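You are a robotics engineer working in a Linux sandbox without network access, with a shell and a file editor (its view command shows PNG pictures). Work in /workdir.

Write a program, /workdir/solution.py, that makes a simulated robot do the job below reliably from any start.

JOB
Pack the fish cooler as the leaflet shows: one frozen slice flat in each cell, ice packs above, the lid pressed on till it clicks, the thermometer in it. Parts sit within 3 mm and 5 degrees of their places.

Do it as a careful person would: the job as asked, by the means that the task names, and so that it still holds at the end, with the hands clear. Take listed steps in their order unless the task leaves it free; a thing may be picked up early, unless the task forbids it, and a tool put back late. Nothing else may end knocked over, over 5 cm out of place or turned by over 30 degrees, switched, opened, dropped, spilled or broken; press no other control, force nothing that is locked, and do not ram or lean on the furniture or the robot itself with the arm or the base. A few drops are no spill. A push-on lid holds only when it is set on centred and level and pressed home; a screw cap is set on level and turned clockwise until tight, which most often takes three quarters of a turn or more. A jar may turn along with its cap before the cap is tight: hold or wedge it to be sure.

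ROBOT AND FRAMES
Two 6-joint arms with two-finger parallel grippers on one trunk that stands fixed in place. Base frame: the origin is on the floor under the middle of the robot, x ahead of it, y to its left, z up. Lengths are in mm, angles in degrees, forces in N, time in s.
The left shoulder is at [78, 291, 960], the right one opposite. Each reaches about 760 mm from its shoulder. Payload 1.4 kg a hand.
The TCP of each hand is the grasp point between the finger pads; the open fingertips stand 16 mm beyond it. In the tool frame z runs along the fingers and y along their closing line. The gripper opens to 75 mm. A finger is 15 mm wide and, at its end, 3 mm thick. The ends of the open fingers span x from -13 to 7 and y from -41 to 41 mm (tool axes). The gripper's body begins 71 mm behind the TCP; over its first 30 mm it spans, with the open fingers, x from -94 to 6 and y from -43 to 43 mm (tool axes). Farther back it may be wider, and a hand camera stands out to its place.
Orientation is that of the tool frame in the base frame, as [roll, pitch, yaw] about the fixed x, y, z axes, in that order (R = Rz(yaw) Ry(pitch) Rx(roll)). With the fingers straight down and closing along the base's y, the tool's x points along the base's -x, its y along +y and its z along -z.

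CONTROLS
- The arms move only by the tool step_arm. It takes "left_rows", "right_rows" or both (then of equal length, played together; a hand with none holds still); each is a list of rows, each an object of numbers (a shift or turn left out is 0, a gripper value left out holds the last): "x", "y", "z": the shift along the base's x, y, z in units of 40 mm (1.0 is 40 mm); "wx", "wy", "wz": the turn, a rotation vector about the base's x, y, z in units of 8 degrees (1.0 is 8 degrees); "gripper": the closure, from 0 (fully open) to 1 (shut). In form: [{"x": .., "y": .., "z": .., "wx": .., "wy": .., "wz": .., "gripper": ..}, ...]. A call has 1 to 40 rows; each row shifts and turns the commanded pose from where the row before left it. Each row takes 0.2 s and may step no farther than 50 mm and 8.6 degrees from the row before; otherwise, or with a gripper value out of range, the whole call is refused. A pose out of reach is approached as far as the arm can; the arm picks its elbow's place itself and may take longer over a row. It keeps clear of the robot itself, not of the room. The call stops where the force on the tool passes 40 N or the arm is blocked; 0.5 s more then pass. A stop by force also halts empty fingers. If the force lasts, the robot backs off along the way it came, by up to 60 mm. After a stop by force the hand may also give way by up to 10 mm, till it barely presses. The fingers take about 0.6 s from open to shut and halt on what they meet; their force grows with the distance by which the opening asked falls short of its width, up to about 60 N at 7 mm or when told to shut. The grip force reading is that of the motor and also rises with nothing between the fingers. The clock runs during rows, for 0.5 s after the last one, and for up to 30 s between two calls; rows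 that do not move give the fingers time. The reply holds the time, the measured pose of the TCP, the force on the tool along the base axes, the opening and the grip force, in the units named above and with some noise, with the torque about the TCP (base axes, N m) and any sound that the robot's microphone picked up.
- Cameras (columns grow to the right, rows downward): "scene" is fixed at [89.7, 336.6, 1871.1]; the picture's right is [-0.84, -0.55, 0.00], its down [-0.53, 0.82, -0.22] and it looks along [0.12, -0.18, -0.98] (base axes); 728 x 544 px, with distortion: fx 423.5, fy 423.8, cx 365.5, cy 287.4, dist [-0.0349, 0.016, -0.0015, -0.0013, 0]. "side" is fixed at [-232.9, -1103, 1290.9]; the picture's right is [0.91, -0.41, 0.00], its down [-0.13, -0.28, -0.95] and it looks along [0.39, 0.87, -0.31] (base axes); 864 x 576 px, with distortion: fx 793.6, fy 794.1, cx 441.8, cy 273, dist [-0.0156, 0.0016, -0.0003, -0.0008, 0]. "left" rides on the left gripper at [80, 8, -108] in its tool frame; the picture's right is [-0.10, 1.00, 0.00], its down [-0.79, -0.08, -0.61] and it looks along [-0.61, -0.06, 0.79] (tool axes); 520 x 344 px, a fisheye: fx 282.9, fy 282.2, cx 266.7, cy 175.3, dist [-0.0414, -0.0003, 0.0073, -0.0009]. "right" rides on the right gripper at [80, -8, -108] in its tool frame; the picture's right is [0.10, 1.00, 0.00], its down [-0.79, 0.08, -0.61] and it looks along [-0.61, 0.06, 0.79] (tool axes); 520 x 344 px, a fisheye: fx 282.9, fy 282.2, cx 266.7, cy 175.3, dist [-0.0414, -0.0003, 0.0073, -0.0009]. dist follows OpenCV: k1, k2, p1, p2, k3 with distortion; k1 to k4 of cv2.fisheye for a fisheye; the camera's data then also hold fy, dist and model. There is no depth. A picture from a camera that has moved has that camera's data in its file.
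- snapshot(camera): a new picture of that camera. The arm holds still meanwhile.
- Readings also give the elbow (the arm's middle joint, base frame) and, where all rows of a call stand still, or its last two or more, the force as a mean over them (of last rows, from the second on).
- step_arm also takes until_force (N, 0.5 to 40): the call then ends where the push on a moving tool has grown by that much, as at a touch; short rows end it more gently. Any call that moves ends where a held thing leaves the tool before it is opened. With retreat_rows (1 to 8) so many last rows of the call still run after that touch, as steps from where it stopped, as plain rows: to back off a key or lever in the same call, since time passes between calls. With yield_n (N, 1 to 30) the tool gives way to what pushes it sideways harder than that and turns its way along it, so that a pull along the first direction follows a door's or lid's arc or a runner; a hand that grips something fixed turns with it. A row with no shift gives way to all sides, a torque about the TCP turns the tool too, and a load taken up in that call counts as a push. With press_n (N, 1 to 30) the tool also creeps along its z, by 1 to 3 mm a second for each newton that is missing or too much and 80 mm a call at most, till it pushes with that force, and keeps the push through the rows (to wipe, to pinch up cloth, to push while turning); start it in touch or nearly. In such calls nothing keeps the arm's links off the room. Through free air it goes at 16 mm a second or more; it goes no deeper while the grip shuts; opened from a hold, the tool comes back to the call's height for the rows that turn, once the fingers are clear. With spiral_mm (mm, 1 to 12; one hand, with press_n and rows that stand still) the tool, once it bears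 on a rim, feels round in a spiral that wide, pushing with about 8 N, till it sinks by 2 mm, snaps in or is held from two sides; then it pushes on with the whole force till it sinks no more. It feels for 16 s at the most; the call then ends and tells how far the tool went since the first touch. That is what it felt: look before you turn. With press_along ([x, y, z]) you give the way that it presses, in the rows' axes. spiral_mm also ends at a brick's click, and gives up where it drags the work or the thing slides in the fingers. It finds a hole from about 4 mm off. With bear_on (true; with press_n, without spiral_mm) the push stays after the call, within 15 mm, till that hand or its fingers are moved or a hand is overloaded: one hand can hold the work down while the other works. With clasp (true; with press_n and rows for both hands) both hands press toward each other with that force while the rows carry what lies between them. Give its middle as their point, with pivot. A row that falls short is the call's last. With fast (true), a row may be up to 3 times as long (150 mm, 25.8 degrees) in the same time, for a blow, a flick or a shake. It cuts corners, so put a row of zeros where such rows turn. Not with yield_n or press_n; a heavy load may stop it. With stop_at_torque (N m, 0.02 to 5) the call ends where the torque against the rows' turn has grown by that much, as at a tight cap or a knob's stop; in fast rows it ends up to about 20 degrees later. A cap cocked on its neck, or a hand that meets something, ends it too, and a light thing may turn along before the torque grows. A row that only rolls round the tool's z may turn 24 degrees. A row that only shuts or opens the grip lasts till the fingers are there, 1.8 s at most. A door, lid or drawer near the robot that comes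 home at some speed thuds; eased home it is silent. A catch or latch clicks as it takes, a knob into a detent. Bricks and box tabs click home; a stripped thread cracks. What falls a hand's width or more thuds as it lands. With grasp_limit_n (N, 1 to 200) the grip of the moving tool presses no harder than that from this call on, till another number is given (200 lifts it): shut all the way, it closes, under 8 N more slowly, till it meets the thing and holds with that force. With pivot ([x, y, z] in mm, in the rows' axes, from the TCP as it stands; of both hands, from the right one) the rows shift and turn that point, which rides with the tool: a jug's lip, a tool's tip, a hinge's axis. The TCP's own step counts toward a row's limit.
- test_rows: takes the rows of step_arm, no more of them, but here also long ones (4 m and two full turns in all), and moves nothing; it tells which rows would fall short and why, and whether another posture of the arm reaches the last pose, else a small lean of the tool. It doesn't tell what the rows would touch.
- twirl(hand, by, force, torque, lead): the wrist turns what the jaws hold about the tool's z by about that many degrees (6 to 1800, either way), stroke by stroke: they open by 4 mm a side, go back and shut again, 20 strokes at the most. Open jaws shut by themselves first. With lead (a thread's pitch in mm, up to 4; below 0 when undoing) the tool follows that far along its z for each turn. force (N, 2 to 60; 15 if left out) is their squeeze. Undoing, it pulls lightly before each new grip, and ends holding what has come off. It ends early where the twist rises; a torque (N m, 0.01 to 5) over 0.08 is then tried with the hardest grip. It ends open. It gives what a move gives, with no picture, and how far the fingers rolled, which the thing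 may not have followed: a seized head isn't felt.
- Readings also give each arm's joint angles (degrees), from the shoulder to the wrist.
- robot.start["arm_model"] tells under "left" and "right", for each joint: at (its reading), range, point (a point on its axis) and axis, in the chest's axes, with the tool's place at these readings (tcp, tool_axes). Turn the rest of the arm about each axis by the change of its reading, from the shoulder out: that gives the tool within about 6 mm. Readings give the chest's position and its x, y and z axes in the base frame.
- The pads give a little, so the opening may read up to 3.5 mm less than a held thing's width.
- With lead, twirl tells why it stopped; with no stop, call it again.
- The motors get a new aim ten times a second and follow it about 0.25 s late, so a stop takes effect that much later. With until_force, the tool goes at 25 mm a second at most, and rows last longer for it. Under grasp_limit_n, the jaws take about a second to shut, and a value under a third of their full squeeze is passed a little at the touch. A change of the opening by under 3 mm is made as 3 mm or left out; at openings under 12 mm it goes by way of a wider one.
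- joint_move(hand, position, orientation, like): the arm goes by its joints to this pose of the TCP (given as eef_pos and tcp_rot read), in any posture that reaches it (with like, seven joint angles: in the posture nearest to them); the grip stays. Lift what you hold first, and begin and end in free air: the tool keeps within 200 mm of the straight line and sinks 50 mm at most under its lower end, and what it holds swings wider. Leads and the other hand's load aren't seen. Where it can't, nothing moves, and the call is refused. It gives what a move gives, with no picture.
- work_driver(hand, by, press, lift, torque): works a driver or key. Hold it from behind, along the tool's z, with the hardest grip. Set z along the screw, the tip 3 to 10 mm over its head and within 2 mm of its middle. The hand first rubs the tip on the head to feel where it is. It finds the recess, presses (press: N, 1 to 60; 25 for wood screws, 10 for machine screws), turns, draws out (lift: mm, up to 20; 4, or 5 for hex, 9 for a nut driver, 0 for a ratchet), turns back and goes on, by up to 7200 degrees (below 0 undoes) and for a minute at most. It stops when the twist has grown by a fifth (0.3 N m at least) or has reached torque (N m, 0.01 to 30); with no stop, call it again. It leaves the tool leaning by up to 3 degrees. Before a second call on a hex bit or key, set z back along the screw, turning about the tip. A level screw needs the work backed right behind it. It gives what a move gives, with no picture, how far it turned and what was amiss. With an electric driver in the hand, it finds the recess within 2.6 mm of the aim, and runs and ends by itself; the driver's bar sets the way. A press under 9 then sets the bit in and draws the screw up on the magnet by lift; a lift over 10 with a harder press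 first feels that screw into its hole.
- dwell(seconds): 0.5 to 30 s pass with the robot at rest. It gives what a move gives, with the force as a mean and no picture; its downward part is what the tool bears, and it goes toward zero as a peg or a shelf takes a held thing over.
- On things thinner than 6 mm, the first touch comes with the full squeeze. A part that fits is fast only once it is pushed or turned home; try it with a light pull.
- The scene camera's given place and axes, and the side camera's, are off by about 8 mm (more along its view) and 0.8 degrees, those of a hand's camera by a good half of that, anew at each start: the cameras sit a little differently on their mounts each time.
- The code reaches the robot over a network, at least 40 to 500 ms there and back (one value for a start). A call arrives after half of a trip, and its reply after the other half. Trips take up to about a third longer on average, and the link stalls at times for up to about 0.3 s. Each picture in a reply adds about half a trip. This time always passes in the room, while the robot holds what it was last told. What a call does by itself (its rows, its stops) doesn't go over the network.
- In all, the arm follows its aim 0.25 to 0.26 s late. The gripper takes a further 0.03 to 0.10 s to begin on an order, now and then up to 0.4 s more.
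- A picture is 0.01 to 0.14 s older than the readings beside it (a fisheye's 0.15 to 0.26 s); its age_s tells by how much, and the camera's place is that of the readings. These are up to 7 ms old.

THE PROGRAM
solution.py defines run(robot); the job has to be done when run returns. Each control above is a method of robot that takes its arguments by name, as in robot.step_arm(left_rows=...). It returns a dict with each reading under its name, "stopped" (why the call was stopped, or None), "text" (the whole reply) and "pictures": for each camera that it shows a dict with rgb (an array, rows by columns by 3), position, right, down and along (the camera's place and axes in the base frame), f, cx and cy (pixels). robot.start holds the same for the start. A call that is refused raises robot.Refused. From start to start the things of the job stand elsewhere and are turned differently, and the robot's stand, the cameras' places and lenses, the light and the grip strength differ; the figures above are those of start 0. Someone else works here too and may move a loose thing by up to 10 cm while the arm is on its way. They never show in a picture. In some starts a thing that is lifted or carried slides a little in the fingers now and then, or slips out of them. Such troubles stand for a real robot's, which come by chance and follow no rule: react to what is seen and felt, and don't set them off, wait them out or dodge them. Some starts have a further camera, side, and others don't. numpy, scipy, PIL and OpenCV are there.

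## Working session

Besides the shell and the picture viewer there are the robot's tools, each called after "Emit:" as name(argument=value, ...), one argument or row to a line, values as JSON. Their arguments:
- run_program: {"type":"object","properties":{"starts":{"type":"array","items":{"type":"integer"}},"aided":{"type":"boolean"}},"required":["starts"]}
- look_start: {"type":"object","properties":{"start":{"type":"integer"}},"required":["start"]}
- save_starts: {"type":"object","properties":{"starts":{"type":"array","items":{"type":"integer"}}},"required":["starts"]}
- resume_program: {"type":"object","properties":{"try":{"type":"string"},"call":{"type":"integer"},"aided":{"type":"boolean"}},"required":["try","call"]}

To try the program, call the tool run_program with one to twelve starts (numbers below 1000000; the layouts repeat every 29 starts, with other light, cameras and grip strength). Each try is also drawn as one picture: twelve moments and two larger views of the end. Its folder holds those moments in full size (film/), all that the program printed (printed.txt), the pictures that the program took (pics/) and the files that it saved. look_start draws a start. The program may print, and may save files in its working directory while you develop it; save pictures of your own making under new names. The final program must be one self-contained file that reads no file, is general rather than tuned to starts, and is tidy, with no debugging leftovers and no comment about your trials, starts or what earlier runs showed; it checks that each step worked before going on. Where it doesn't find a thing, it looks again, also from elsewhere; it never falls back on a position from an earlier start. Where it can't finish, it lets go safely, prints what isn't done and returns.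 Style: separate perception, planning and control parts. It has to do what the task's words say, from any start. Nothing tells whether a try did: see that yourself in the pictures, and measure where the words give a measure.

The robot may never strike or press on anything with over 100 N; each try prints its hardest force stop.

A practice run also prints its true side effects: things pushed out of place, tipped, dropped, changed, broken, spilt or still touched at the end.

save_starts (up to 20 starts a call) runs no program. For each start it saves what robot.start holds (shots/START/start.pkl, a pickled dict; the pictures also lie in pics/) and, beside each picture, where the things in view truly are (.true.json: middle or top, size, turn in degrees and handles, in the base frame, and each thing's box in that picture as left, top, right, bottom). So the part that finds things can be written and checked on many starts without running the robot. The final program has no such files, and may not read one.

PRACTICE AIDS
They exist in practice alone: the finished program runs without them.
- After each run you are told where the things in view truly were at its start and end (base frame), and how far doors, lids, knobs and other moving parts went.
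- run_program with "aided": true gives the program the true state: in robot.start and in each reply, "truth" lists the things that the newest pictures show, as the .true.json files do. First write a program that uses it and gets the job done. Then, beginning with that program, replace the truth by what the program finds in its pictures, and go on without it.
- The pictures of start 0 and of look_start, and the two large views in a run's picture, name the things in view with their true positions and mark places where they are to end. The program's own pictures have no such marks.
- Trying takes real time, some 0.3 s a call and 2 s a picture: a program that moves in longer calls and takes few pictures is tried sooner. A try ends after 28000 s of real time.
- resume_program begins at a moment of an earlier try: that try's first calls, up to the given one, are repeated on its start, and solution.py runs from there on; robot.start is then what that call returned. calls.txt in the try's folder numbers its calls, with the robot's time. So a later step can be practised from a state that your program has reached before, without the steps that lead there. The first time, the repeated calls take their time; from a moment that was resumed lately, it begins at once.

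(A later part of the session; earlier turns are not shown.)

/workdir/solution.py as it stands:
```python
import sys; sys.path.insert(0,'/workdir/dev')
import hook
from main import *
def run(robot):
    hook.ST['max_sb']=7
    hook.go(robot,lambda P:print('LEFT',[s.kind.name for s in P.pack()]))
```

```bash
cd /workdir/dev; sed -n '1,370p' src/e_ctrl.py
```

```text
# ======================================================================================================
# Control
# ======================================================================================================

SNUG = 0.4      # the share of the allowed misfit beyond which a slice or an ice pack is corrected
STILL = {"x": 0.0}


class Setback(Exception):
    """A step went wrong in a way that another attempt may mend."""


class Link:
    """The robot, the newest readings that it gave, and the number of clicks that it has heard."""

    def __init__(self, robot):
        self.robot, self.reply, self.clicks = robot, robot.start, 0

    def step(self, hand, rows, **options):
        """Plays rows for one hand; returns why they were cut short, if they were."""
        try:
            self.reply = self.robot.step_arm(**{hand + "_rows": rows}, **options)
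        except self.robot.Refused as refusal:
            return f"refused: {refusal}"
        self._listen(self.reply)
        return self.reply["stopped"] or ("out of reach" if "out of reach" in self.reply["text"] else None)

    def snapshot(self, camera):
        reply = self.robot.snapshot(camera=camera)
        self._listen(reply)
        return reply["pictures"][camera]

    def _listen(self, reply):
        self.clicks += bool(re.search(r"heard:.*(click|snap)", reply.get("text", "")))


@dataclass
class Load:
    """A held part: its pose in the tool frame, how it was taken and where from."""
    kind: Kind
    pose: np.ndarray
    grasp: Grasp
    origin: np.ndarray


@dataclass
class Sitter:
    """A part on its seat: its pose in the seat's frame, the hand and grasp that set it there, and its checks.

    The lead is how far past the seat it is slid, to make up for what earlier slides fell short by.
    """
    offset: np.ndarray
    hand: str
    tool: np.ndarray
    checked: bool = False
    slides: int = 0
    lead: tuple = (0.0, 0.0)

    def wants_sliding(self, kind):
        allowed = SNUG + .04 * self.slides + .1 * (kind is ICE)
        return kind in (SLICE, ICE) and self.slides < 8 and allowed < misfit(kind, self.offset) < math.inf


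class Arm:
    """One arm, moved by where its hand truly is. Its soft joints are followed up by the readings."""

    def __init__(self, link, hand):
        self.link, self.hand = link, hand
        self.command = self.reading()
        self.bias = np.zeros(6)
        self.picture = link.reply["pictures"][hand]
        self.model = ArmModel(hand, inverse(self.command) @ stated_pose(self.picture))
        self.load, self.back = None, math.inf

    def reading(self):
        rotation = Rotation.from_euler("xyz", self.link.reply[self.hand + "_tcp_rot"], degrees=True)
        return frame(rotation.as_matrix(), self.link.reply[self.hand + "_eef_pos"])

    def pose(self):
        return self.model.true_pose(self.reading())

    def opening(self):
        return self.link.reply[self.hand + "_grip_width"]

    def holds(self):
        return self.load is not None and self.opening() > .4 * self.load.grasp.width

    def lag(self):
        """How much higher the hand stays than it would in free air: a measure of what bears it up."""
        return self.reading()[2, 3] + self.bias[2] - self.command[2, 3]

    def error(self, target):
        return gap(self.reading(), self.model.reading_for(target))

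    def aim(self, goal):
        """The tool pose that puts the held part at a goal."""
        return goal @ inverse(self.load.pose)

    # ---- Moving

    def _play(self, commands, stride):
        rows = []
        for command in commands:
            step = gap(self.command, command)
            count = max(1, math.ceil(norm(step[:3]) / stride), math.ceil(norm(step[3:]) / 8))
            row = step / count / (40, 40, 40, 8, 8, 8)
            rows += [dict(zip(("x", "y", "z", "wx", "wy", "wz"), map(float, row)))] * count
            self.command = command
        rows.append(STILL)
        for first in range(0, len(rows), 40):
            reason = self.link.step(self.hand, rows[first:first + 40])
            if reason:
                self._halt(reason)
        self._check_load()

    def _halt(self, reason):
        self.command = self.reading() if "now the measured" in reason else moved(self.reading(), self.bias)
        if "left the tool" in reason:
            self.link.step(self.hand, [STILL] * 4)
        raise Setback(f"the {self.hand} hand was stopped ({reason})")

    def _check_load(self):
        if self.load is not None and not self.holds():
            raise Setback(f"the {self.load.kind.name} has slipped out of the fingers")

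    def _way(self, targets):
        """Readings along straight lines through true poses, turning the way that suits the wrist."""
        readings, way = [self.reading()] + [self.model.reading_for(target) for target in targets], []
        for start, end in zip(readings, readings[1:]):
            first, last = joints_for(self.hand, start), joints_for(self.hand, end)
            line = end[:3, 3] - start[:3, 3]
            count = max(1, math.ceil(norm(line) / 34), math.ceil(abs(last - first)[[0, 4, 5]].max() / 7))
            way += [frame(forward(self.hand, first + share * (last - first))[:3, :3], start[:3, 3] + share * line)
                    for share in np.arange(1, count) / count] + [end]
        return way

    def _follow(self, way, stride):
        self._play([moved(pose, self.bias) for pose in way], stride)
        behind = gap(self.reading(), self.command) - self.bias
        if norm(behind[:3]) > 30:
            self._halt("far off its course")
        self.bias += .25 * np.clip(behind, -8, 8)

    def move(self, *targets, stride=36):
        """Goes straight through true poses in free air."""
        self._follow(self._way(targets), stride)

    def travel(self, target):
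        """Goes to a pose by way of the travelling height, and round the trunk."""
        here = self.pose()
        stops = [shift(z=max(0.0, TRAVEL_HEIGHT - pose[2, 3])) @ pose for pose in (here, target)]
        if apart(here, target) < 90 and norm(gap(here, target)[3:]) < 25 and here[2, 3] > TRAVEL_HEIGHT - 30:
            stops = []
        *way, end = self._way(stops + [target])
        self._follow([nearest_allowed(self.hand, shift(self._evasion(self.model.true_pose(pose))) @ pose)
                      for pose in way] + [end], 36)

    def _evasion(self, pose):
        return 0.0 if self.load is None else evasion(self.load.kind, pose @ self.load.pose, self.back)

    def rise(self, height, stride=12):
        """Goes straight up from where the hand is, giving up any push."""
        self.move(shift(z=height) @ self.pose(), stride=stride)

    def nudge(self, step, stride=10):
        self._play([moved(self.command, step)], stride)

    def settle(self, target, within=0.7, tries=7):
        """Makes up for the joints' friction and sag until the hand is at the target."""
        for _ in range(tries):
            error = self.error(target)
            if norm(error[:2]) < within and abs(error[2]) < 2 * within and norm(error[3:]) < .6 * within:
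                return
            self.nudge(.85 * error)
        if norm(self.error(target)[:3]) > 6:
            raise Setback(f"the {self.hand} hand does not get to its place")

    def lower(self, target, stride=6.0):
        """Comes down to the target in short, corrected steps; returns how far above it the hand was held up."""
        free, steer = None, np.zeros(2)
        for _ in range(30):
            error, height = self.error(target), self.reading()[2, 3]
            if error[2] > -.6:
                break
            drop = min(stride, max(.3 - error[2], 1.5))
            aside = np.clip(steer + .7 * error[:2], -7, 7) - steer
            steer += aside
            self.nudge(np.r_[aside, -drop, .7 * error[3:]])
            free = self.lag() if free is None or height - self.reading()[2, 3] > .6 * drop else free
            if self.lag() > free + 9:
                break
        return -self.error(target)[2]

    def press(self, depth):
        """Presses down by sending the soft arm that far past what it rests on, or until a click."""
        clicks = self.link.clicks
        for _ in range(int(depth / 8) + 3):
            if self.lag() > depth or self.link.clicks > clicks:
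                break
            self.nudge(np.r_[0, 0, -8, 0, 0, 0], 8)

    def ease(self):
        """Gives up a downward push, in shrinking steps so that the hand does not spring up."""
        for _ in range(4):
            if self.lag() > 7:
                self.nudge(np.r_[0, 0, .65 * (self.lag() - 2), 0, 0, 0], 6)

    def drag(self, change):
        """Sets the fingertips lightly on what lies just below them, moves it in its plane, and eases off."""
        slack = gap(self.reading(), self.command)
        for _ in range(10):
            if gap(self.reading(), self.command)[2] > slack[2] - 5:
                self.nudge(np.r_[0, 0, -2, 0, 0, 0])
        target = change @ self.pose()
        for _ in range(24):
            error = self.error(target)
            there = norm(error[:2]) < .5
            if there and abs(error[5]) < .7:
                break
            stride = np.clip(norm(error[:2]), 0 if there else 1.2, 3)
            self.nudge(np.r_[stride * unit(error[:2]), 0, 0, 0, .8 * error[5]])
        self._play([moved(self.reading(), slack)], 15)

    def grip(self, opening, force=None):
        options = {} if force is None else {"grasp_limit_n": force}
        if force is not None or abs(opening - self.opening()) > 1.5:
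            self.link.step(self.hand, [{"gripper": float(np.clip(1 - opening / 75, 0, 1))}], **options)
        if force is not None or self.opening() < min(opening, 75) - 1.5:
            self.link.step(self.hand, [STILL] * 3)

    def let_go(self, spread):
        self.load = None
        self.ease()
        self.grip(self.opening() + spread)
        self.move(shift(z=12) @ self.pose(), shift(z=55) @ self.pose(), stride=12)

    # ---- Looking

    def _view(self, pose):
        view = View(self.picture, pose)
        view.cover_hand(self.model.mount(), self.opening())
        return view

    def look(self, at_load=True):
        """A view from the hand. What it holds is measured in it, and then ruled out of it."""
        self.picture = self.link.snapshot(self.hand)
        tool = self.model.true_pose(stated_pose(self.picture) @ inverse(self.model.stated_mount))
        view = self._view(tool @ self.model.mount())
        if self.load is not None and at_load:
            pose = held_pose(view, self.load.kind, tool, tool @ self.load.pose)
            if pose is None:
                raise Setback(f"the {self.load.kind.name} is not seen in the fingers")
            self.load.pose = inverse(tool) @ pose
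        self._cover_load(view)
        view.cover_trunk()
        return view

    def _cover_load(self, view):
        if self.load is not None:
            view.cover(apply(inverse(self.model.mount()) @ self.load.pose, self.load.kind.corners(1)))

    def _has_room(self, pose):
        leeway, clearance = self.model.room(pose)
        hangs_low = self.load is not None and apply(pose @ self.load.pose, self.load.kind.corners())[:, 2].min() < 830
        return leeway > 2 and clearance > 4 and not hangs_low and self._evasion(pose) == 0

    def viewpoint(self, tool, part, lowest, also=None):
        """A pose, turned like the tool, that shows as much of a part (and of another) as can be, and that share."""
        view = self._view(np.eye(4))
        self._cover_load(view)
        points, more = part.marks(), (also or part).marks()
        best, best_merit = (None, 0.0), -math.inf
        for depth in range(70, 211, 20):
            for ahead in range(-60, 61, 20):
                for aside in range(-160, 161, 40):
                    pose = frame(tool[:3, :3], points.mean(0) - tool[:3, :3] @ (ahead, aside, depth))
                    view.pose = pose @ self.model.mount()
                    shown = view.share_shown(points)
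                    merit = .7 * shown + .3 * view.share_shown(more) - norm(pose[:3, 3] - tool[:3, 3]) / 700
                    if merit > best_merit and pose[2, 3] >= lowest and self._has_room(pose):
                        best, best_merit = (pose, shown), merit
        return best

    def look_at(self, part, tool=None, lowest=TRAVEL_HEIGHT - 10, also=None):
        """Goes to where a part shows well, with the hand turned like the tool or as suits the arm, and looks."""
        x, y = part.pose[:2, 3]
        bearing = math.degrees(math.atan2(y - 300 * SIDES[self.hand], x - 60))
        tools = [tool_at(x, y, 860, bearing + roll, tilt) for roll in (0, -30, 30) for tilt in (10, 30, -10, 45)]
        best, most = None, 0.0
        for turned in tools if tool is None else [tool] + tools:
            pose, shown = self.viewpoint(turned, part, lowest, also)
            best, most = (pose, shown) if shown > most + .1 else (best, most)
            if most > (.4 if self.load else .6):
                break
        if best is None:
            raise Setback(f"the {self.hand} hand finds no place to look at the {part.kind.name} from")
        self.travel(best)
        return self.look()


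class Packer:
    """Takes the leaflet's steps one by one, and keeps track of where everything is."""
    PARKS = ((190, 500, 990), (210, 170, 990))
    SWEEP = [shift(x, y) for y in range(620, -400, -200) for x in (300, 500)]

    def __init__(self, robot):
        self.link = Link(robot)
        self.arms = {hand: Arm(self.link, hand) for hand in SIDES}
        self.models = {hand: arm.model for hand, arm in self.arms.items()}
        self.base, self.parts, self.ground = None, [], None
        self.sitting = {step.kind.name: {} for step in STEPS}
        self.lost_at, self.clicks_before = None, 0

    # ---- Getting to know the table and the arms

    def park(self, hand, index=0):
        x, y, z = self.PARKS[index]
        target = level(x, y * SIDES[hand], z, 0) @ turn("y", -10) @ DOWN
        if apart(self.arms[hand].pose(), target) > 30:
            self.arms[hand].travel(target)

    def use(self, hand):
        """One arm, with the other out of its way."""
        self.park("left" if hand == "right" else "right")
        return self.arms[hand]

    def overhead_views(self):
        views = []
        for index in (1, 0):
            for hand in SIDES:
                self.park(hand, index)
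            views.append(View(self.link.snapshot("scene")))
        return views

    def glance(self, place):
        """A wide view of the table around a place, from the nearer hand."""
        arm = self.use("left" if place[1, 3] > 20 else "right")
        arm.grip(75)
        return arm.look_at(Part(BASE, levelled(place, TABLE - 40)))

    def find_parts(self):
        """Finds enough of the parts to steer by: from overhead, and failing that from the hands."""
        def enough():
            count = Counter(part.kind for part in parts)
            return count[BASE] and count[SLICE] + count[ICE] >= 4

        parts = survey([View(self.link.robot.start["pictures"]["scene"])] + self.overhead_views())
        if not enough():
            parts += survey([self.glance(place) for place in self.SWEEP], parts)
        if not enough():
            raise Setback("the cooler and its contents are not seen")
        self.base = next(part for part in parts if part.kind is BASE)
        self.parts = [part for part in parts if part is not self.base]
        for arm in self.arms.values():
            arm.back = self.base.pose[0, 3] + 125

    def calibrate(self, hand):
        """Learns how the arm and its camera deviate, from pictures of the parts in many postures."""
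        arm = self.use(hand)
        landmarks = [self.base] + [part for part in self.parts if part.kind in (LID, ICE, SLICE)]
        calibration = Calibration(ArmModel(hand, arm.model.stated_mount), landmarks)
        arm.model = self.models[hand] = calibration.model
        for target, tool in calibration_tour(hand, landmarks):
            pose, _ = arm.viewpoint(tool, target, 865)
            if pose is not None:
                arm.travel(pose)
                arm.look()
                calibration.add(arm.picture, arm.opening(), target)
        if calibration.pictures < 4:
            raise Setback(f"the {hand} hand does not see the parts where the fixed camera does")
```

```bash
cd /workdir/dev; sed -n '370,740p' src/e_ctrl.py
```

```text
            raise Setback(f"the {hand} hand does not see the parts where the fixed camera does")
        for index, part in enumerate(landmarks):
            part.pose = calibration.landmark(index)

    def prepare(self):
        self.find_parts()
        for hand in ("right", "left"):
            self.calibrate(hand)
        for step in STEPS:
            self.look_for(step.kind)
        for part in self.parts:
            if part.kind is THERMOMETER:
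                self.sight(self.use("left").look_at(part), part)
        corners = [apply(part.pose, part.kind.corners()[:4]) for part in self.parts if part.kind in (SLICE, ICE)]
        self.ground = cv2.convexHull(np.vstack(corners)[:, :2].astype(np.float32))[:, 0]
        return True

    # ---- Finding things

    def packed(self):
        return [Part(step.kind, self.base.pose @ step.seats[index] @ sitter.offset)
                for step in STEPS for index, sitter in self.sitting[step.kind.name].items()]

    def sight(self, view, part, least_seen=.3):
        """Updates a part's pose from a picture, also if it has been moved; tells whether it is there."""
        others = [other for other in self.parts + self.packed() if other is not part and other.kind is part.kind]
        pose = locate(view, part, others, least_seen)
        if pose is not None:
            part.pose = pose
        return pose is not None

    def forget(self, part):
        """Drops what is known of a part, so that it is looked for anew, first around its last place."""
        self.parts = [other for other in self.parts if other is not part]
        self.lost_at = part.pose

    def sight_cooler(self, arm, tool=None):
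        view = arm.look_at(self.base, tool)
        if not self.sight(view, self.base, .2):
            found = survey(self.overhead_views(), kinds=[self.base.kind]) if arm.load is None else []
            if found:
                self.base.pose = aligned(found[0].pose, self.base.pose)
            raise Setback("the cooler is not where it was")
        return view

    def look_for(self, kind):
        """Looks for missing parts of a kind: where one was lost, from overhead, then all over the table."""
        def missing():
            return sum(part.kind is kind for part in self.parts + self.packed()) < kind.count

        def look_round(place):
            for pose in scour(self.glance(place), kind, place, self.parts + [self.base]):
                if not any(same_spot(kind, pose, part.pose) for part in self.packed() if part.kind is kind):
                    self.parts = [part for part in self.parts
                                  if not (part.kind is kind and same_spot(kind, pose, part.pose))]
                    self.parts += [Part(kind, pose)] if missing() else []

        if self.lost_at is not None and missing():
            look_round(self.lost_at)
        self.lost_at = None
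        if missing():
            self.parts += survey(self.overhead_views(), self.parts + self.packed(), [kind])
        for place in self.SWEEP:
            if missing():
                look_round(place)

    # ---- Picking and placing

    def take_hold(self, arm, part, grasp):
        """Closes the fingers on a part; returns its pose in the tool frame."""
        kind, expected = part.kind, part.pose
        narrow = part.cramped or not finger_room(part, grasp, self.parts)
        arm.grip(grasp.width + 7 if narrow else grasp.opening)
        view = arm.look_at(part, part.pose @ grasp.tool, part.pose[2, 3] + kind.size[2] + 60)
        if not self.sight(view, part):
            self.forget(part)
            raise Setback(f"the {kind.name} is not where it was")
        change = gap(expected, part.pose)
        if norm(change[:2]) > 25 or abs(change[5]) > 25 or strain(arm.model, part.pose @ grasp.tool) == math.inf:
            raise Setback(f"the {kind.name} does not lie as expected")
        clearance = kind.size[2] - (grasp.tool @ shift(z=16))[2, 3] + 10
        arm.move(shift(z=clearance) @ part.pose @ grasp.tool)
        arm.settle(shift(z=clearance) @ part.pose @ grasp.tool, 1.5)
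        view = arm.look()
        if view.share_shown(part.marks()) > .3 and not sharpen(view, part):
            raise Setback(f"the {kind.name} is not under the hand")
        target = part.pose @ grasp.tool
        arm.settle(shift(z=clearance - 4) @ target, 1.0)
        if arm.lower(target) > 3:
            part.cramped = not narrow
            raise Setback(f"the fingers do not come down beside the {kind.name}")
        arm.settle(target, .8, 3)
        arm.grip(0, grasp.force)
        if not max(grasp.width - 4.5, 1) < arm.opening() < grasp.width + 3:
            closed = arm.opening()
            arm.grip(grasp.opening)
            self.forget(part)
            raise Setback(f"the fingers closed to {closed} mm on the {kind.name}")
        slip = gap(target, arm.pose())[:3]
        slip -= target[:3, 1] * (slip @ target[:3, 1])
        return inverse(shift(*slip) @ target) @ part.pose

    def pick(self, arm, part, grasp):
        arm.load = Load(part.kind, self.take_hold(arm, part, grasp), grasp, part.pose)
        self.parts.remove(part)
        grasped_at = arm.pose()[2, 3]
        arm.rise(50, 8)
        if arm.pose()[2, 3] < grasped_at + 22:
            raise Setback(f"the {part.kind.name} does not come free")

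    def place(self, arm, step, goal):
        """Sets the held part on a seat, correcting the aim by sight on the way down."""
        def target(height):
            return arm.aim(shift(z=height) @ self.base.pose @ goal)

        self.sight_cooler(arm, target(0))
        if strain(arm.model, target(0)) == math.inf:
            raise Setback(f"the {step.kind.name}'s place is out of reach")
        self.clicks_before = self.link.clicks
        arm.travel(target(step.stations[0] + 8))
        for height in step.stations:
            if arm.lower(target(height + 2), 12) > 4:
                raise Setback(f"the {step.kind.name} is held up above its place")
            arm.settle(target(height + 2), 1.0)
            view = arm.look(at_load=height == step.stations[0])
            if step.kind is not LID and not sharpen(view, self.base):
                raise Setback("the cooler is not under the hand")
            arm.settle(target(height))
        if step.kind is ICE:
            self.tuck_in(arm, self.base.pose @ goal)
        if step.kind is THERMOMETER:
            self.find_hole(arm, goal, view.pose[:3, 3])
        if not step.push and arm.lower(target(step.drop + 3), 8) < 3:
            arm.settle(target(step.drop + 2), tries=4)
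        if arm.lower(target(step.drop), 4) < 12 and step.push:
            arm.press(step.push)
        if -arm.error(target(max(step.drop, 0)))[2] > (5.5 if step.push else 3.5):
            raise Setback(f"the {step.kind.name} does not go down into its place")

    def find_hole(self, arm, goal, eye):
        """Lowers the thermometer into the lid. Where its tip meets the lid instead, that tells how far along
        the line of sight the hole truly is; failing that, it is tried round about."""
        def target(height):
            return arm.aim(shift(*around, height) @ self.base.pose @ goal)

        sight = apply(self.base.pose @ goal, (0, 0, STEM)) - eye
        ahead = unit(sight[:2])
        aside = np.array([-ahead[1], ahead[0]])
        for attempt, around in enumerate(2.5 * np.array([0 * ahead, 0 * ahead, ahead, -ahead, aside, -aside])):
            arm.settle(target(STEM + 6))
            above = arm.lower(target(6), 4) + 6
            if above < 8:
                return
            if attempt == 0:
                self.base.pose = shift(*sight * (above + .5 - STEM) / sight[2]) @ self.base.pose
            arm.nudge(np.r_[0, 0, arm.lag() + 8, 0, 0, 0])
        raise Setback("the thermometer does not find its hole")

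    @staticmethod
    def tuck_in(arm, seat):
        """Dips one end of a pack that barely fits into the cooler, and lets it down along that wall."""
        def target(end, past, height):
            return arm.aim(seat @ tucked(arm.load.kind, end, past, height))

        end = min((1, -1), key=lambda end: strain(arm.model, target(end, 0, 3)) + 2 * target(end, 0, 3)[2, 2])
        arm.move(target(end, -5, 32), stride=8)
        arm.settle(target(end, -5, 32), 1.5)
        for past, height in ((-5, 19), (2, 3)):
            arm.settle(target(end, past, 32 if past < 0 else 19), 1.0, 3)
            if arm.lower(target(end, past, height), 7) > 4:
                raise Setback(f"the {arm.load.kind.name} catches on the rim")

    def put_down(self, arm, goal):
        """Sets the held part down outside the cooler."""
        arm.travel(arm.aim(shift(z=35) @ goal))
        try:
            arm.look()
        except Setback:
            self.lost_at = goal
        arm.settle(arm.aim(shift(z=20) @ goal), 1.0)
        arm.lower(arm.aim(shift(z=-4) @ goal), 6)
        self.parts.append(Part(arm.load.kind, goal))
        arm.let_go(12)

    def slide_cooler(self):
        """Slides the cooler by its wall to where all of it is within easy reach."""
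        move = cooler_move(self.models["left"], self.base, self.parts) if self.base.kind is BASE else None
        if move is not None:
            arm = self.use("left")
            held = inverse(self.take_hold(arm, self.base, move.grasp))
            arm.move(shift(*gap(self.base.pose, move.goal)[:2]) @ self.base.pose @ held, stride=5)
            self.base.pose = levelled(arm.pose() @ inverse(held), self.base.pose[2, 3])
            arm.let_go(16)
            self.sight_cooler(arm)
        return True

    def carry(self, step):
        """Takes one part of this step to a free seat, or on its way there."""
        kind, sitting = step.kind, self.sitting[step.kind.name]
        self.look_for(kind)
        choice = [part for part in self.parts if part.kind is kind]
        choice = [part for part in choice if part.meets(self.base)] or choice
        seats = {index: seat for index, seat in enumerate(step.seats) if index not in sitting}
        move = next_move(self.models, choice, self.parts, self.base.pose, seats, self.ground)
        if move is None:
            self.slide_cooler()
            raise Setback(f"there is no {kind.name} within reach")
        try:
            self.perform(step, move)
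        except Setback:
            self.models[move.hand].setbacks[move.grasp] += 1
            raise

    def perform(self, step, move):
        """Carries out a move. Once the last seat of a step is taken, all of its parts are to be checked anew."""
        arm = self.use(move.hand)
        self.pick(arm, move.part, move.grasp)
        if move.seat is None:
            self.put_down(arm, move.goal)
            return
        for tries_left in range(0 if step.kind in DIVIDERS else 3, -1, -1):
            try:
                self.place(arm, step, move.goal)
                break
            except Setback as setback:
                if not tries_left or not arm.holds():
                    raise
                print(f"Setback: {setback}.")
        sitting = self.sitting[step.kind.name]
        sitting[move.seat] = Sitter(np.eye(4), move.hand, move.goal @ move.grasp.tool)
        if len(sitting) == len(step.seats):
            for sitter in sitting.values():
                sitter.checked = False
        arm.let_go(step.spread)

    def tidy(self):
        """Frees and raises the hands after a setback."""
        for arm in self.arms.values():
            if arm.holds():
                self.put_down(arm, arm.load.origin)
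            elif arm.load is not None:
                self.lost_at, arm.load = arm.pose(), None
            if arm.pose()[2, 3] < TRAVEL_HEIGHT - 80:
                arm.rise(TRAVEL_HEIGHT - 20 - arm.pose()[2, 3])

    # ---- Checking and correcting

    def examine(self, step, index):
        """Measures how a part sits on its seat, and once more from higher up if that leaves a doubt."""
        sitter, seat, offsets = self.sitting[step.kind.name][index], step.seats[index], []
        arm = self.use(sitter.hand)
        arm.grip(75)
        for lowest in (TRAVEL_HEIGHT - 20, TRAVEL_HEIGHT + 20):
            view = arm.look_at(Part(step.kind, self.base.pose @ seat), self.base.pose @ sitter.tool, lowest, self.base)
            if not self.sight(view, self.base, .2):
                self.sight_cooler(arm)
                continue
            offset = seat_offset(view, step.kind, self.base, seat, sitter.offset)
            offsets += [] if offset is None else [offset]
            if offsets and misfit(step.kind, offsets[-1]) < SNUG:
                break
        if offsets:
            sitter.offset, sitter.checked = min(offsets, key=lambda offset: misfit(step.kind, offset)), True
        else:
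            self.lost_at = self.base.pose @ seat
            del self.sitting[step.kind.name][index]

    def slide(self, step, index):
        """Corrects a flat part that lies a little off its seat, with the fingertips on its top."""
        arm, sitter = self.use("left"), self.sitting[step.kind.name][index]
        goal = self.base.pose @ step.seats[index]
        touches = [tool_at(0, 0, step.kind.size[2], yaw, tilt) for yaw in (0, 180) for tilt in (0, 10, 20, 30)]
        touch = min(touches, key=lambda touch: strain(arm.model, goal @ touch) + 3 * touch[2, 2])
        if sitter.slides:
            sitter.lead = np.clip(sitter.lead - .6 * sitter.offset[:2, 3] * (step.kind is SLICE, 1), -3, 3)
        sitter.checked, sitter.slides = False, sitter.slides + 1
        arm.grip(26)
        arm.travel(shift(z=45) @ goal @ sitter.offset @ touch)
        sharpen(arm.look(), self.base)
        goal = self.base.pose @ step.seats[index]
        start = goal @ levelled(sitter.offset, 0)
        arm.settle(shift(z=40) @ start @ touch, 1.5)
        arm.lower(shift(z=5) @ start @ touch, 8)
        arm.drag(shift(*.3 * unit(gap(start, goal)[:2])) @ goal @ shift(*sitter.lead) @ inverse(start))
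        arm.nudge(np.r_[0, 0, 8, 0, 0, 0], 4)
        arm.rise(45)

    def close(self, step):
        """Presses on the middle of the lid until it clicks; if it will not, it has to be set on anew."""
        arm, sitting = self.use("left"), self.sitting[LID.name]
        lid = Part(LID, self.base.pose @ step.seats[0])
        touches = [tool_at(0, 0, LID_TOP, yaw, tilt) for yaw in (0, 90, 180, 270) for tilt in (0, 10, 20)]
        touch = min(touches, key=lambda touch: strain(arm.model, lid.pose @ touch) + 20 * touch[2, 2])
        arm.grip(30)
        if not self.sight(arm.look_at(lid, lid.pose @ touch), lid):
            self.lost_at = lid.pose
            sitting.clear()
            return
        arm.move(shift(z=30) @ lid.pose @ touch)
        arm.settle(shift(z=25) @ lid.pose @ touch, 1.5)
        arm.lower(shift(z=-2) @ lid.pose @ touch, 9)
        arm.press(60 if self.link.clicks == self.clicks_before else 40)
        arm.ease()
        arm.rise(45)
        if self.link.clicks == self.clicks_before:
            self.parts.append(lid)
            sitting.clear()
            raise Setback("the lid does not click")
        sitting[0].checked = True
        self.base = Part(CLOSED, levelled(lid.pose, self.base.pose[2, 3]))

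    def advance(self, step):
        """Does the next thing that this step needs; tells whether it is complete."""
        sitting = self.sitting[step.kind.name]
        for index in [index for index in sitting if not sitting[index].checked]:
            self.close(step) if step.kind is LID else self.examine(step, index)
        for index, sitter in list(sitting.items()):
            if sitter.wants_sliding(step.kind):
                self.slide(step, index)
                return False
            if misfit(step.kind, sitter.offset) > 1:
                self.parts.append(Part(step.kind, self.base.pose @ step.seats[index] @ sitting.pop(index).offset))
        if len(sitting) == len(step.seats):
            return True
        self.carry(step)
        return False

    def persist(self, attempt, tries):
        """Repeats an attempt until it reports success, mending setbacks in between unless they never end."""
        in_a_row = 0
        for _ in range(tries):
            try:
                self.tidy()
                if attempt():
                    return True
                in_a_row = 0
            except Setback as setback:
                print(f"Setback: {setback}.")
                in_a_row += 1
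                if in_a_row == 10:
                    break
        return False

    def withdraw(self):
        """Lets go of whatever is held and takes the hands clear."""
        def park_both():
            for hand in SIDES:
                self.park(hand)
            return True
        self.persist(park_both, 4)

    def pack(self, steps=STEPS):
        """Does the job as far as it can; returns the steps that are not done."""
        left = list(steps)
        if self.persist(self.prepare, 3):
            self.persist(self.slide_cooler, 3)
            while left and self.persist(lambda: self.advance(left[0]), 12 * len(left[0].seats) + 4):
                left.pop(0)
        self.withdraw()
        return left


def run(robot):
    left = Packer(robot).pack()
    print("Not done: " + ", ".join(step.kind.name for step in left) + "." if left else "The cooler is packed.")
```

```bash
cd /workdir/dev; cat z5.py | head -60; cat hook.py | head -150; ls ../runs | tail -30 | tr '\n' ' '
```

```text
from reg_div import *
def tr(d,kind,near):
    T=[np.array(t['centre']) for t in d['truth'] or [] if kind.name in t['name']]
    return min(T,key=lambda t:norm(t-near)) if T else None
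for run in sorted(glob.glob('../runs/02[45]_start*')):
    out=[]; off=None
    L=open(run+'/log.txt').readlines()
    for i,l in enumerate(L):
        m=re.search(r'PIC (\d+) left (take_hold|place)',l)
        if not m: continue
        d=pickle.load(open(f'{run}/raw/{int(m[1]):03d}.pkl','rb')); 
        if m[2]=='take_hold':
            for k in L[i+1:i+3]:
                q=re.search(r'refit (\w+) divider \S+ \S+ \((\S+) (\S+) (\S+) y',k)
                if q:
                    kind=LONG if q[1]=='long' else CROSS; c=np.array(q.groups()[1:],float)+(0,0,kind.size[2]/2); t=tr(d,kind,c); off=t-c; s=f'\n  {q[1]} pick off {off}'
            continue
        if d['load'] and 'divider' in d['load'][0]:
            v,tool=mkview(d); P=tool@d['load'][1]; c=apply(P,(0,0,kind.size[2]/2)); t=tr(d,kind,c+off)
            tb=[np.array(t['centre']) for t in d['truth'] if 'base' in t['name']]
            if t is not None: out.append(s+f' H{m[1]} {(t-c-off)@P[:3,:3]}'+(f'b{(tb[0]-d["base"][:3,3]-(0,0,31)-off)@P[:3,:3]}' if s=='' and tb else '')); s=''
    print(run[8:],''.join(out))
"""Development wrapper: logs calls, fits and overlays; the program itself is main.py."""
import sys, pickle, time, traceback, os, functools, shutil
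import main
from main import *
np.set_printoptions(precision=1,suppress=True,linewidth=220)
LOG=None; ST=dict(n=-1,calls=0,view=None,truth=None,img=None,t=0,tag='',depth=0); MOT=[]
class Abort(BaseException): pass
def log(*a): print(f"[{ST['calls']}/{ST['t']:.0f}s]",*a,file=LOG,flush=True)
def p4(T): return '(%.1f %.1f %.1f y%.1f l%.1f)'%(*T[:3,3],yaw_of(T),lean_of(T))
def truths(kind):
    out=[]
    for t in ST['truth'] or []:
        if kind.name in t['name']:
            out.append(level(t['centre'][0],t['centre'][1],t['centre'][2]-kind.size[2]/2,t['yaw']+(90 if kind in(SLICE,ICE) else 0)))
    return out
def flush():
    if ST['img'] is not None:
        cv2.putText(ST['img'],f"{ST['n']} {ST['tag']}",(5,22),0,.7,(0,255,0),2); cv2.imwrite(f"o/{ST['n']:03d}.jpg",ST['img'])
def wrap(owner,name,after=None,before=None):
    f=getattr(owner,name)
    @functools.wraps(f)
    def g(*a,**k):
        if before: before(*a,**k)
        r=f(*a,**k)
        if after: after(r,*a,**k)
        return r
    setattr(owner,name,g)
def install():
    global LOG
    LOG=open('log.txt','w'); os.makedirs('o',exist_ok=True); os.makedirs('raw',exist_ok=True); shutil.copy(main.__file__,'main_copy.py')
    def snapshot(self,camera):
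        flush(); r=self.robot.snapshot(camera=camera); ST['calls']+=1; ST['n']+=1; ST['truth']=r.get('truth'); p=r['pictures'][camera]
        ST['img']=cv2.resize(p['rgb'][...,::-1].copy(),None,fx=1.5,fy=1.5,interpolation=cv2.INTER_CUBIC); ST['rgb']=p['rgb']
        ST['tag']=[f.name for f in traceback.extract_stack() if f.filename.endswith(('main.py','solution.py')) and f.name not in('look','g','look_at','sight_cooler')][-1]
        arm=ST['packer'].arms.get(camera)
        pickle.dump(dict(pic=p,truth=ST['truth'],model=arm and arm.model,load=arm and arm.load and (arm.load.kind.name,arm.load.pose),base=ST['packer'].base and ST['packer'].base.pose,reply={k:v for k,v in self.reply.items() if k not in('pictures','truth','arm_model')}),open(f"raw/{ST['n']:03d}.pkl",'wb'))
        log('PIC',ST['n'],camera,ST['tag']); return p
    Link.snapshot=snapshot
    def stepped(r,self,hand,rows,**k):
        ST['calls']+=1; q=self.reply; ST['t']=q['time_s']; arm=ST['packer'].arms[hand]
        MOT.append(dict(hand=hand,cmd=arm.command.copy(),read=arm.reading(),true=arm.pose(),F=q[hand+'_force'],M=q[hand+'_ft_torque'],n=len(rows),call=ST['calls'],w=q[hand+'_grip_width'],who=[f.name for f in traceback.extract_stack() if f.name not in('g','nudge','_play','stepped')][-1]))
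        extra=[l for l in q['text'].split('\n') if not l.startswith(('left','right','time_s','chest'))]
        extra=[l for l in extra if any(w in l.lower() for w in('sound','click','thud','stop','heard','short','reach'))]
        if r or extra: log('   !!',r,extra)
    wrap(Link,'step',stepped)
    def a_nudge(r,self,*a,**k):
        if 'press' in [f.name for f in traceback.extract_stack()]: log('      p',p4(self.pose()),'lag %.1f'%self.lag(),self.link.reply[self.hand+'_force'])
    wrap(Arm,'nudge',a_nudge)
    f0=main.fit
    def fit(view,shapes,poses_for,*a,**k):
        r=f0(view,shapes,poses_for,*a,**k); ST['fit']=r
        if ST['img'] is not None and view.rgb.shape[:2]==ST['rgb'].shape[:2] and view.fisheye and np.array_equal(view.rgb[::40,::40],ST['rgb'][::40,::40]) and r.matched.sum()>.5*r.in_view.sum():
            for sh,T in zip(shapes,poses_for(r.values)):
                for ol in sh:
                    u=view.project(apply(T,ol.seen_from(inverse(T)[:3,3])[0]))
                    for x,c in zip(u,view.is_clear(u)):
                        if c: cv2.circle(ST['img'],tuple(np.round(((x+.5)*1.5-.5)*16).astype(int)),12,(0,255,0),-1,cv2.LINE_AA,4)
        return r
    main.fit=fit
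    def fs():
        r=ST['fit']; return f"m{r.matched[0]:.0f}/{r.in_view[0]:.0f}/{r.total[0]:.0f} s{r.surprise:.1f}"
    def a_refit(r,view,kind,guess,*a,**k):
        log('   refit',kind.name,fs(),'NONE' if r is None else p4(r)+' d'+str(untwist(inverse(guess)@r)))
    wrap(main,'refit',a_refit)
    wrap(main,'held_pose',lambda r,view,kind,tool,guess: log('   load',fs(),'NONE' if r is None else untwist(inverse(guess)@r)))
    def a_seat(r,view,kind,base,seat,guess):
        tb,tp=truths(BASE),truths(kind); o=''
        if tb and tp:
            S=aligned(tb[0],base.pose)@seat; t=min(tp,key=lambda t:apart(t,S)); o='truth '+str(untwist(inverse(S)@aligned(t,S))[[0,1,2,5]])
        log('  SEAT',kind.name,seat[:2,3],None if r is None else untwist(r),o)
    wrap(main,'seat_offset',a_seat)
    wrap(Calibration,'add',lambda r,self,*a: log('   cal',r,f"{ST['fit'].matched.sum():.0f}/{ST['fit'].in_view.sum():.0f} s{ST['fit'].surprise:.1f}"))
    wrap(Packer,'calibrate',lambda r,self,h: log('CAL',h,self.models[h].values*np.r_[[1]*6,[10]*3,[1]*9]))
    wrap(Packer,'find_parts',lambda r,self: log('PARTS',' '.join(p.kind.name[:3]+str(np.r_[p.pose[:2,3],yaw_of(p.pose)].round().astype(int)) for p in [self.base]+self.parts)))
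    mv=lambda m,*a,**k: log('MOVE',None if m is None else f'{m.part.kind.name} {m.hand} tilt {m.grasp.tilt} cost {m.cost:.1f} {p4(m.part.pose)} -> {p4(m.goal)} seat {m.seat}')
    wrap(main,'next_move',mv); wrap(main,'cooler_move',mv)
    def b_calls(*a,**k): ST['c0']=ST['calls']
    wrap(Arm,'drag',lambda r,self,c: log('   drag',ST['calls']-ST['c0'],'want',gap(ST['p0'],c@ST['p0'])[[0,1,5]],'got',gap(ST['p0'],self.pose())[[0,1,2,5]]),lambda self,c: ST.update(c0=ST['calls'],p0=self.pose()))
    for nm in ('settle','lower'):
        wrap(Arm,nm,lambda r,self,t,*a,nm=nm,**k: log('  ',nm,ST['calls']-ST['c0'],self.error(t),'lag %.1f'%self.lag(),self.link.reply[self.hand+'_force'] if nm!='settle' else ''),b_calls)
    wrap(Arm,'grip',lambda r,self,o,f=None: log('   grip %.0f'%o,'->',self.opening(),self.link.reply[self.hand+'_finger_force']))
    wrap(Arm,'press',lambda r,self,d: log('   PRESS',d,'clicks',self.link.clicks,p4(ST['p0']),'->',p4(self.pose())),lambda self,d: ST.update(p0=self.pose()))
    def a_ends(r,*a):
        if abs(r)>.5: log('   ends',r)
    wrap(main,'ends_offset',a_ends)
    wrap(Packer,'slide',before=lambda self,st,i: log('SLIDE',st.kind.name,i))
    def init(self,*a):
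        Exception.__init__(self,*a); log('SETBACK',*a); ST['sb']=ST.get('sb',0)+1
        if ST['sb']>ST.get('max_sb',8): raise Abort()
    Setback.__init__=init
    def save(self,*a,**k):
        link=self.link; robot,reply=link.robot,link.reply; link.robot=None
        pickle.dump(self,open(f"state_{ST['calls']}.pkl",'wb')); link.robot=robot; log('STATE',ST['calls'],a[0].kind.name if a else '')
    for nm in ('advance','slide_cooler'):
        if hasattr(Packer,nm): wrap(Packer,nm,before=save)
def load(state):
    P=pickle.load(open(state,'rb')); byname={k.name:k for k in KINDS+(CLOSED,)}
    for p in P.parts+[P.base]: p.kind=byname[p.kind.name]
    return P
def go(robot,job,state=None):
    install(); t0=time.process_time()
    if state:
        P=load(state); P.link.robot=robot; ST['calls']=int(state.split('_')[-1][:-4])
    else: P=Packer(robot)
    ST['packer']=P
    try: job(P)
    except Abort: print('ABORTED after too many setbacks')
    except Exception: log(traceback.format_exc()); print(traceback.format_exc()[-400:])
    flush(); pickle.dump(MOT,open('mot.pkl','wb')); log('END cpu %.0f'%(time.process_time()-t0))
024_start35 024_start38 024_start42 025_start62 025_start65 025_start66 025_start68 025_start69 025_start70 025_start72 025_start73 029_start65 029_start69 029_start70 029_start73 030_start75 030_start77 030_start78 030_start80 030_start81 030_start83 030_start85 031_start102 031_start112 031_start117 031_start121 031_start122 031_start129 031_start142 031_start144 
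```

```bash
cd /workdir/dev; export OMP_NUM_THREADS=1 OPENBLAS_NUM_THREADS=1; cat reg_div.py | head -40; for r in ../runs/029* ../runs/030* ../runs/031*; do echo -n "${r:8} "; awk '/MOVE (long|cross)/{printf " | %s:", substr($3,1,1); on=1} /MOVE slice/{exit} on&&/PIC/{printf " %s", substr($5,1,1)} on&&/ends/{printf "(%s)", $3} /SETBACK/{printf " SB"}' $r/log.txt | cut -c1-260; echo; done | grep -v '^$'
```

```text
"""replays the divider fits of logged runs: python3 reg_div.py [-v]"""
import sys,glob,re,pickle,os
from multiprocessing import Pool
from main import *
import main
np.set_printoptions(precision=1,suppress=True,linewidth=220)
def mkview(d):
    m=d['model']; pic=d['pic']; tool=m.true_pose(stated_pose(pic)@inverse(m.stated_mount))
    v=View(pic,tool@m.mount()); v.cover_hand(m.mount(),d['reply'][m.hand+'_grip_width']); return v,tool
def job(run):
    out=[]; part=None; first=True; res=[]
    for l in open(run+'/log.txt'):
        m=re.search(r'MOVE (\w+) divider .*?\((\S+) (\S+) (\S+) y(\S+) ',l)
        if m: kind=LONG if m[1]=='long' else CROSS; part=Part(kind,level(*map(float,m.groups()[1:]))); first=True; out.append('\n  '+m[1]); continue
        if 'MOVE' in l: part=None
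        m=re.search(r'PIC (\d+) left (take_hold|place|examine)',l)
        if not m or part is None: continue
        d=pickle.load(open(f'{run}/raw/{int(m[1]):03d}.pkl','rb')); v,tool=mkview(d)
        if m[2]=='take_hold':
            v.cover_trunk(); old=part.pose
            if first: p=refit(v,part.kind,part.pose,(4,4,1.5,.35,.35,2),8,least_seen=.3)
            else: p=part.pose if sharpen(v,part) else None
            if p is None: out.append(f'#{m[1]} NONE'); res.append(('none',))
            else:
                e=untwist(inverse(old)@p)[[0,1,2,5]]; part.pose=p; out.append(f'#{m[1]} {e}')
                if not first: res.append(('second',e))
            first=False
        elif m[2]=='place' and d['load'] and 'divider' in d['load'][0]:
            g=tool@d['load'][1]; p=held_pose(v,part.kind,tool,g)
            if p is None: out.append(f'H{m[1]} NONE'); res.append(('hnone',))
            else: e=untwist(inverse(g)@p)[[0,1,2,5]]; out.append(f'H{m[1]} {e[[0,1,3]]}'); res.append(('held',e))
    return run[8:]+' '.join(out),res
if __name__=='__main__':
    runs=[r for r in sorted(glob.glob('../runs/0*_start*')) if r[8:11] in('017','018','019') or r[8:11]>='024']
    runs=[r for r in runs if os.path.exists(r+'/raw/030.pkl') and r[8:] not in('019_start13','019_start2','019_start9','019_start6')]
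    R=[]
    with Pool(2) as p:
        for o,res in p.imap(job,runs):
            R+=res
            if '-v' in sys.argv or 'NONE' in o or any(len(r)>1 and abs(r[1][0])>2.5 for r in res): print(o)
029_start65  | l: t(1.75) t(-1.0) p(1.5) p(1.75) p e | c: t(2.75) t p p(-0.75) e | c: t(2.75) t p(-1.25) p(-1.0) e
029_start69  | l: t(5.0) t p(2.75) p(3.25) p e | c: t t(-0.75) p(1.25) p(1.0) e | c: t(2.25) t p p e
029_start70  | l: t(6.5) t(1.0) p p p e | c: t(8.75) t p(-1.5) p(-1.25) e | c: t(8.25) t(1.0) p(-0.75) p(-1.25) e
029_start73  | l: t t(-0.75) p(-0.75) p p e | c: t(1.0) t p(-1.25) p(-0.75) e(1.0) | c: t t p(-2.25) p(-2.0) e
030_start75  | l: t t(-2.75) p(0.75) p(1.5) p e | c: t(9.75) t p(-1.75) p(-1.5) e | c: t(-4.25) t p p e
030_start77  | l: t t p(2.5) p(3.5) p e | c: t t(0.75) p p e | c: t(-1.25) t p p(-0.75) e
030_start78  | l: t(1.25) t p p p e | c: t(1.75) t(0.75) p(-2.75) p(-2.25) e | c: t(1.5) t p(-1.5) p(-1.25) e(-0.75)
030_start80  | l: t t p(-2.25) p(-2.25) p e | c: t t p(-2.75) p(-2.75) e | c: t t p(-2.0) p(-1.5) e
030_start81  | l: t(1.75) t p(1.0) p(1.0) p e | c: t(3.25) t p(1.0) p e | c: t(2.0) t(0.75) p p e
030_start83  | l: t(5.75) t p(-0.75) p p e | c: t(4.25) t p p e | c: t(6.5) t p p e
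030_start85  | l: t(6.0) t(-1.0) p p(0.75) p e | c: t(3.25) t p(-2.0) p(-2.25) e | c: t(3.5) t p(-2.0) p(-2.0) e(0.75)
031_start102  | l: t(2.0) t(1.0) p p p e | c: t(2.5) t p(1.25) p e | c: t t p(1.0) p(1.0) e e
031_start112  | l: t(11.5) t(0.75) p(-2.5) p(-2.25) p e | c: t(6.5) t p(-2.0) p(-1.25) e(1.0) | c: t(6.5) t p(-1.75) p(-2.0) e e
031_start117  | l: t t p p p SB p SB | l: t(4.25) SB | l: t t SB g(3.0)(3.0)(-3.0)(-3.0) | l: t(5.75) t p(-8.5) p p e e | l: t(-4.0) t(1.5) SB | l: t(-1.75) SB | l: t SB g | l: t(-11.5) t p p p SB
031_start121  | l: t(1.25) t(-2.5) p p p e e | c: t(1.75) t p p e | c: t t p(0.75) p e(0.75) e(-0.75)
031_start122  | l: t(-1.5) t p p p e | c: t(-1.5) t(0.75) p p e | c: t(-1.25) t p p e(-1.0) e
031_start129  | l: t(9.0) t p(-1.5) p(-1.0) p e | c: t(5.75) t p(-2.5) p(-2.5) SB p(-2.5) | c: t t p p e(-1.0) | c: t(6.5) t p p e e
031_start142  | l: t(-2.5) t p(1.25) p(0.75) p e | c: t(-1.0) t(-0.75) p p e(-1.25) | c: t t p p e e
031_start144  | l: t(-11.5) t p p(0.75) p e | c: t(-15.75) t p(-1.75) p(-1.5) e | c: t t(-0.75) p(-1.5) p(-1.5) e e
```

```bash
cd /workdir/dev; awk '/MOVE cross/{n++} n>=1' ../runs/031_start129/log.txt | grep -n -m1 SETBACK; awk '/MOVE cross/{n++} n>=1' ../runs/031_start129/log.txt | head -75 | cut -c1-170
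```

```text
25:[131/267s] SETBACK the cross divider does not go down into its place
[100/214s] MOVE cross divider left tilt 8 cost 1.5 (285.7 458.5 744.0 y89.4 l0.0) -> (38.5 0.0 12.0 y-90.0 l0.0) seat 1
[101/217s]    grip 22 -> 22.6 0.1
[103/226s] PIC 27 left take_hold
[103/226s]    ends 5.75
[103/226s]    refit cross divider m78/78/78 s0.4 (287.0 464.2 744.7 y89.2 l0.1) d[ 5.7 -1.2  0.7 -0.1 -0.1 -0.2]
[105/229s]    settle 1 [-0.4 -0.1  0.4  0.3  0.1  0. ] lag 0.7 
[106/229s] PIC 28 left take_hold
[106/229s]    refit cross divider m78/78/78 s0.5 (288.1 464.2 745.6 y89.1 l0.3) d[ 0.  -1.1  0.9 -0.1 -0.1 -0.1]
[109/233s]    settle 3 [ 0.3  0.9  0.  -0.2 -0.1  0.1] lag 0.1 
[113/238s]    lower 4 [ 1.   0.1  0.9  0.4 -0.1  0.2] lag 0.8 [-0.3, -1.0, 1.0]
[114/239s]    settle 1 [-0.4  0.   1.4  0.1 -0.   0.2] lag -0.4 
[116/243s]    grip 0 -> 2.0 36.6
[119/251s] PIC 29 left place
[119/251s]    ends -2.5
[119/251s]    load m18/22/78 s0.4 [ 0.  -0.  -0.  -0.1 -0.   0.1]
[119/251s]    refit base m179/179/182 s1.0 (483.3 69.5 737.7 y86.3 l0.3) d[ 1.7  0.1 -1.1  0.  -0.2  0. ]
[121/255s]    lower 1 [ 0.5 -0.9  1.5 -0.1 -0.1  0.1] lag 1.5 [1.4, -1.0, 0.4]
[122/256s]    settle 1 [ 0.3 -0.1  1.  -0.1 -0.1  0.1] lag 0.7 
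[123/256s] PIC 30 left place
[123/256s]    ends -2.5
[123/256s]    load m18/22/78 s0.3 [-0.  -0.  -0.  -0.1  0.  -0. ]
[123/256s]    refit base m156/156/182 s0.7 (483.8 69.2 738.5 y86.3 l0.3) d[-0.2 -0.4  0.8  0.1  0.1  0.1]
[127/262s]    settle 4 [ 0.2  0.   1.3  0.  -0.1  0.1] lag -1.3 
[131/267s]    lower 4 [ -0.3   0.3 -51.1  -0.    0.2  -0.1] lag 10.4 [-1.4, 1.4, 3.2]
[131/267s] SETBACK the cross divider does not go down into its place
[133/271s] PIC 31 left put_down
[133/271s]    ends -2.5
[133/271s]    load m20/22/78 s0.2 [-0.  -0.2 -0.  -0.1  0.  -0. ]
[136/276s]    settle 3 [ 0.2  0.   1.4  0.1 -0.1 -0. ] lag -1.2 
[141/282s]    lower 5 [ -0.8  -0.4 -12.5  -0.    0.2   0.1] lag 18.4 [-2.2, -1.5, 18.1]
[144/286s]    grip 14 -> 14.0 0.1
[145/288s] STATE 145 cross divider
[145/288s] MOVE cross divider left tilt 16 cost 2.5 (288.1 464.2 745.6 y89.1 l0.3) -> (-38.5 0.0 12.0 y-90.0 l0.0) seat 0
[146/289s]    grip 22 -> 22.2 0.0
[148/291s] PIC 32 left take_hold
[148/291s]    refit cross divider m78/78/78 s0.2 (287.3 464.4 746.1 y88.8 l0.2) d[ 0.2  0.9  0.5 -0.   0.  -0.3]
[151/296s]    settle 2 [ 0.6  0.8  1.2  0.3 -0.2  0.2] lag -1.4 
[152/296s] PIC 33 left take_hold
[152/296s]    refit cross divider m74/78/78 s0.5 (287.6 464.9 747.3 y88.8 l0.2) d[ 0.5 -0.3  1.2  0.   0.   0. ]
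[153/298s]    settle 1 [-0.2 -0.4 -1.5 -0.2  0.   0.2] lag -0.2 
[157/302s]    lower 4 [-0.2  0.   1.2 -0.1 -0.  -0. ] lag -0.1 [-0.2, 0.4, 1.2]
[157/302s]    settle 0 [-0.2  0.   1.2 -0.1 -0.  -0. ] lag -0.1 
[159/306s]    grip 0 -> 2.0 37.1
[162/313s] PIC 34 left place
[162/313s]    load m18/18/78 s0.3 [-0.  -0.2 -0.1 -0.2  0.  -0.1]
[162/313s]    refit base m161/161/182 s1.1 (483.0 70.3 739.1 y86.3 l0.5) d[ 1.   0.8  0.6  0.2  0.3 -0. ]
[166/319s]    lower 3 [-0.3  0.3 -0.2  0.1 -0.   0. ] lag 1.2 [1.7, -1.9, -0.3]
[166/319s]    settle 0 [-0.3  0.3 -0.2  0.1 -0.   0. ] lag 1.2 
[167/319s] PIC 35 left place
[167/319s]    load m18/18/78 s0.3 [-0.   0.  -0.1 -0.   0.   0. ]
[167/319s]    refit base m160/160/182 s0.7 (484.0 71.3 739.2 y86.5 l0.5) d[ 1.  -0.9  0.2 -0.   0.1  0.2]
[170/323s]    settle 3 [ 0.5 -0.3 -0.9 -0.1 -0.1  0. ] lag 0.1 
[187/344s]    lower 17 [-0.1  0.4 -3.6  0.2  0.1  0.1] lag 13.9 [-0.8, 0.5, 4.9]
[188/345s]       p (461.5 33.8 793.4 y176.6 l164.2) lag 20.8 [-0.3, -0.2, 7.4]
[189/347s]       p (461.5 33.6 793.1 y176.6 l164.2) lag 28.5 [-2.4, 1.2, 9.4]
[189/347s]    PRESS 25 clicks 0 (461.0 33.9 794.5 y176.6 l164.4) -> (461.5 33.6 793.1 y176.6 l164.2)
[192/351s]    grip 13 -> 13.3 0.0
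[193/353s] STATE 193 cross divider
[194/355s]    grip 75 -> 74.9 0.0
[196/357s] PIC 36 left examine
[196/357s]    refit base m144/144/182 s0.4 (483.2 70.6 738.8 y86.4 l0.5) d[-0.7  0.7 -0.4  0.   0.  -0.2]
[196/357s]    ends -1.0
[196/357s]    refit cross divider m68/68/78 s0.3 (481.8 32.1 751.0 y176.4 l0.5) d[-0.9  0.1  0.   0.   0.   0.1]
[196/357s]   SEAT cross divider [-38.5   0. ] [-0.9  0.1  0.   0.   0.   0.1] truth [-1.7  0.5  0.  -0. ]
[196/357s] MOVE cross divider left tilt 16 cost 2.5 (325.2 456.7 744.0 y89.4 l0.0) -> (38.5 0.0 12.0 y-90.0 l0.0) seat 1
[197/360s]    grip 22 -> 22.2 0.0
[199/365s] PIC 37 left take_hold
[199/365s]    ends 6.5
[199/365s]    refit cross divider m78/78/78 s0.4 (326.8 463.1 744.6 y89.1 l0.2) d[ 6.4 -1.6  0.6 -0.1 -0.1 -0.3]
[200/366s]    settle 0 [-0.5  1.  -1.5 -0.4  0.  -0.1] lag 1.1 
[201/366s] PIC 38 left take_hold
[201/366s]    refit cross divider m78/78/78 s0.3 (327.4 462.8 745.8 y89.2 l0.5) d[-0.3 -0.7  1.2 -0.2 -0.2  0.1]
[202/368s]    settle 1 [ 0.7  0.   0.3  0.2  0.2 -0.2] lag 0.2 
[206/373s]    lower 4 [ 0.4 -0.5  0.8  0.1 -0.2  0.1] lag 0.6 [0.2, -0.4, 0.6]
[206/373s]    settle 0 [ 0.4 -0.5  0.8  0.1 -0.2  0.1] lag 0.6 
```

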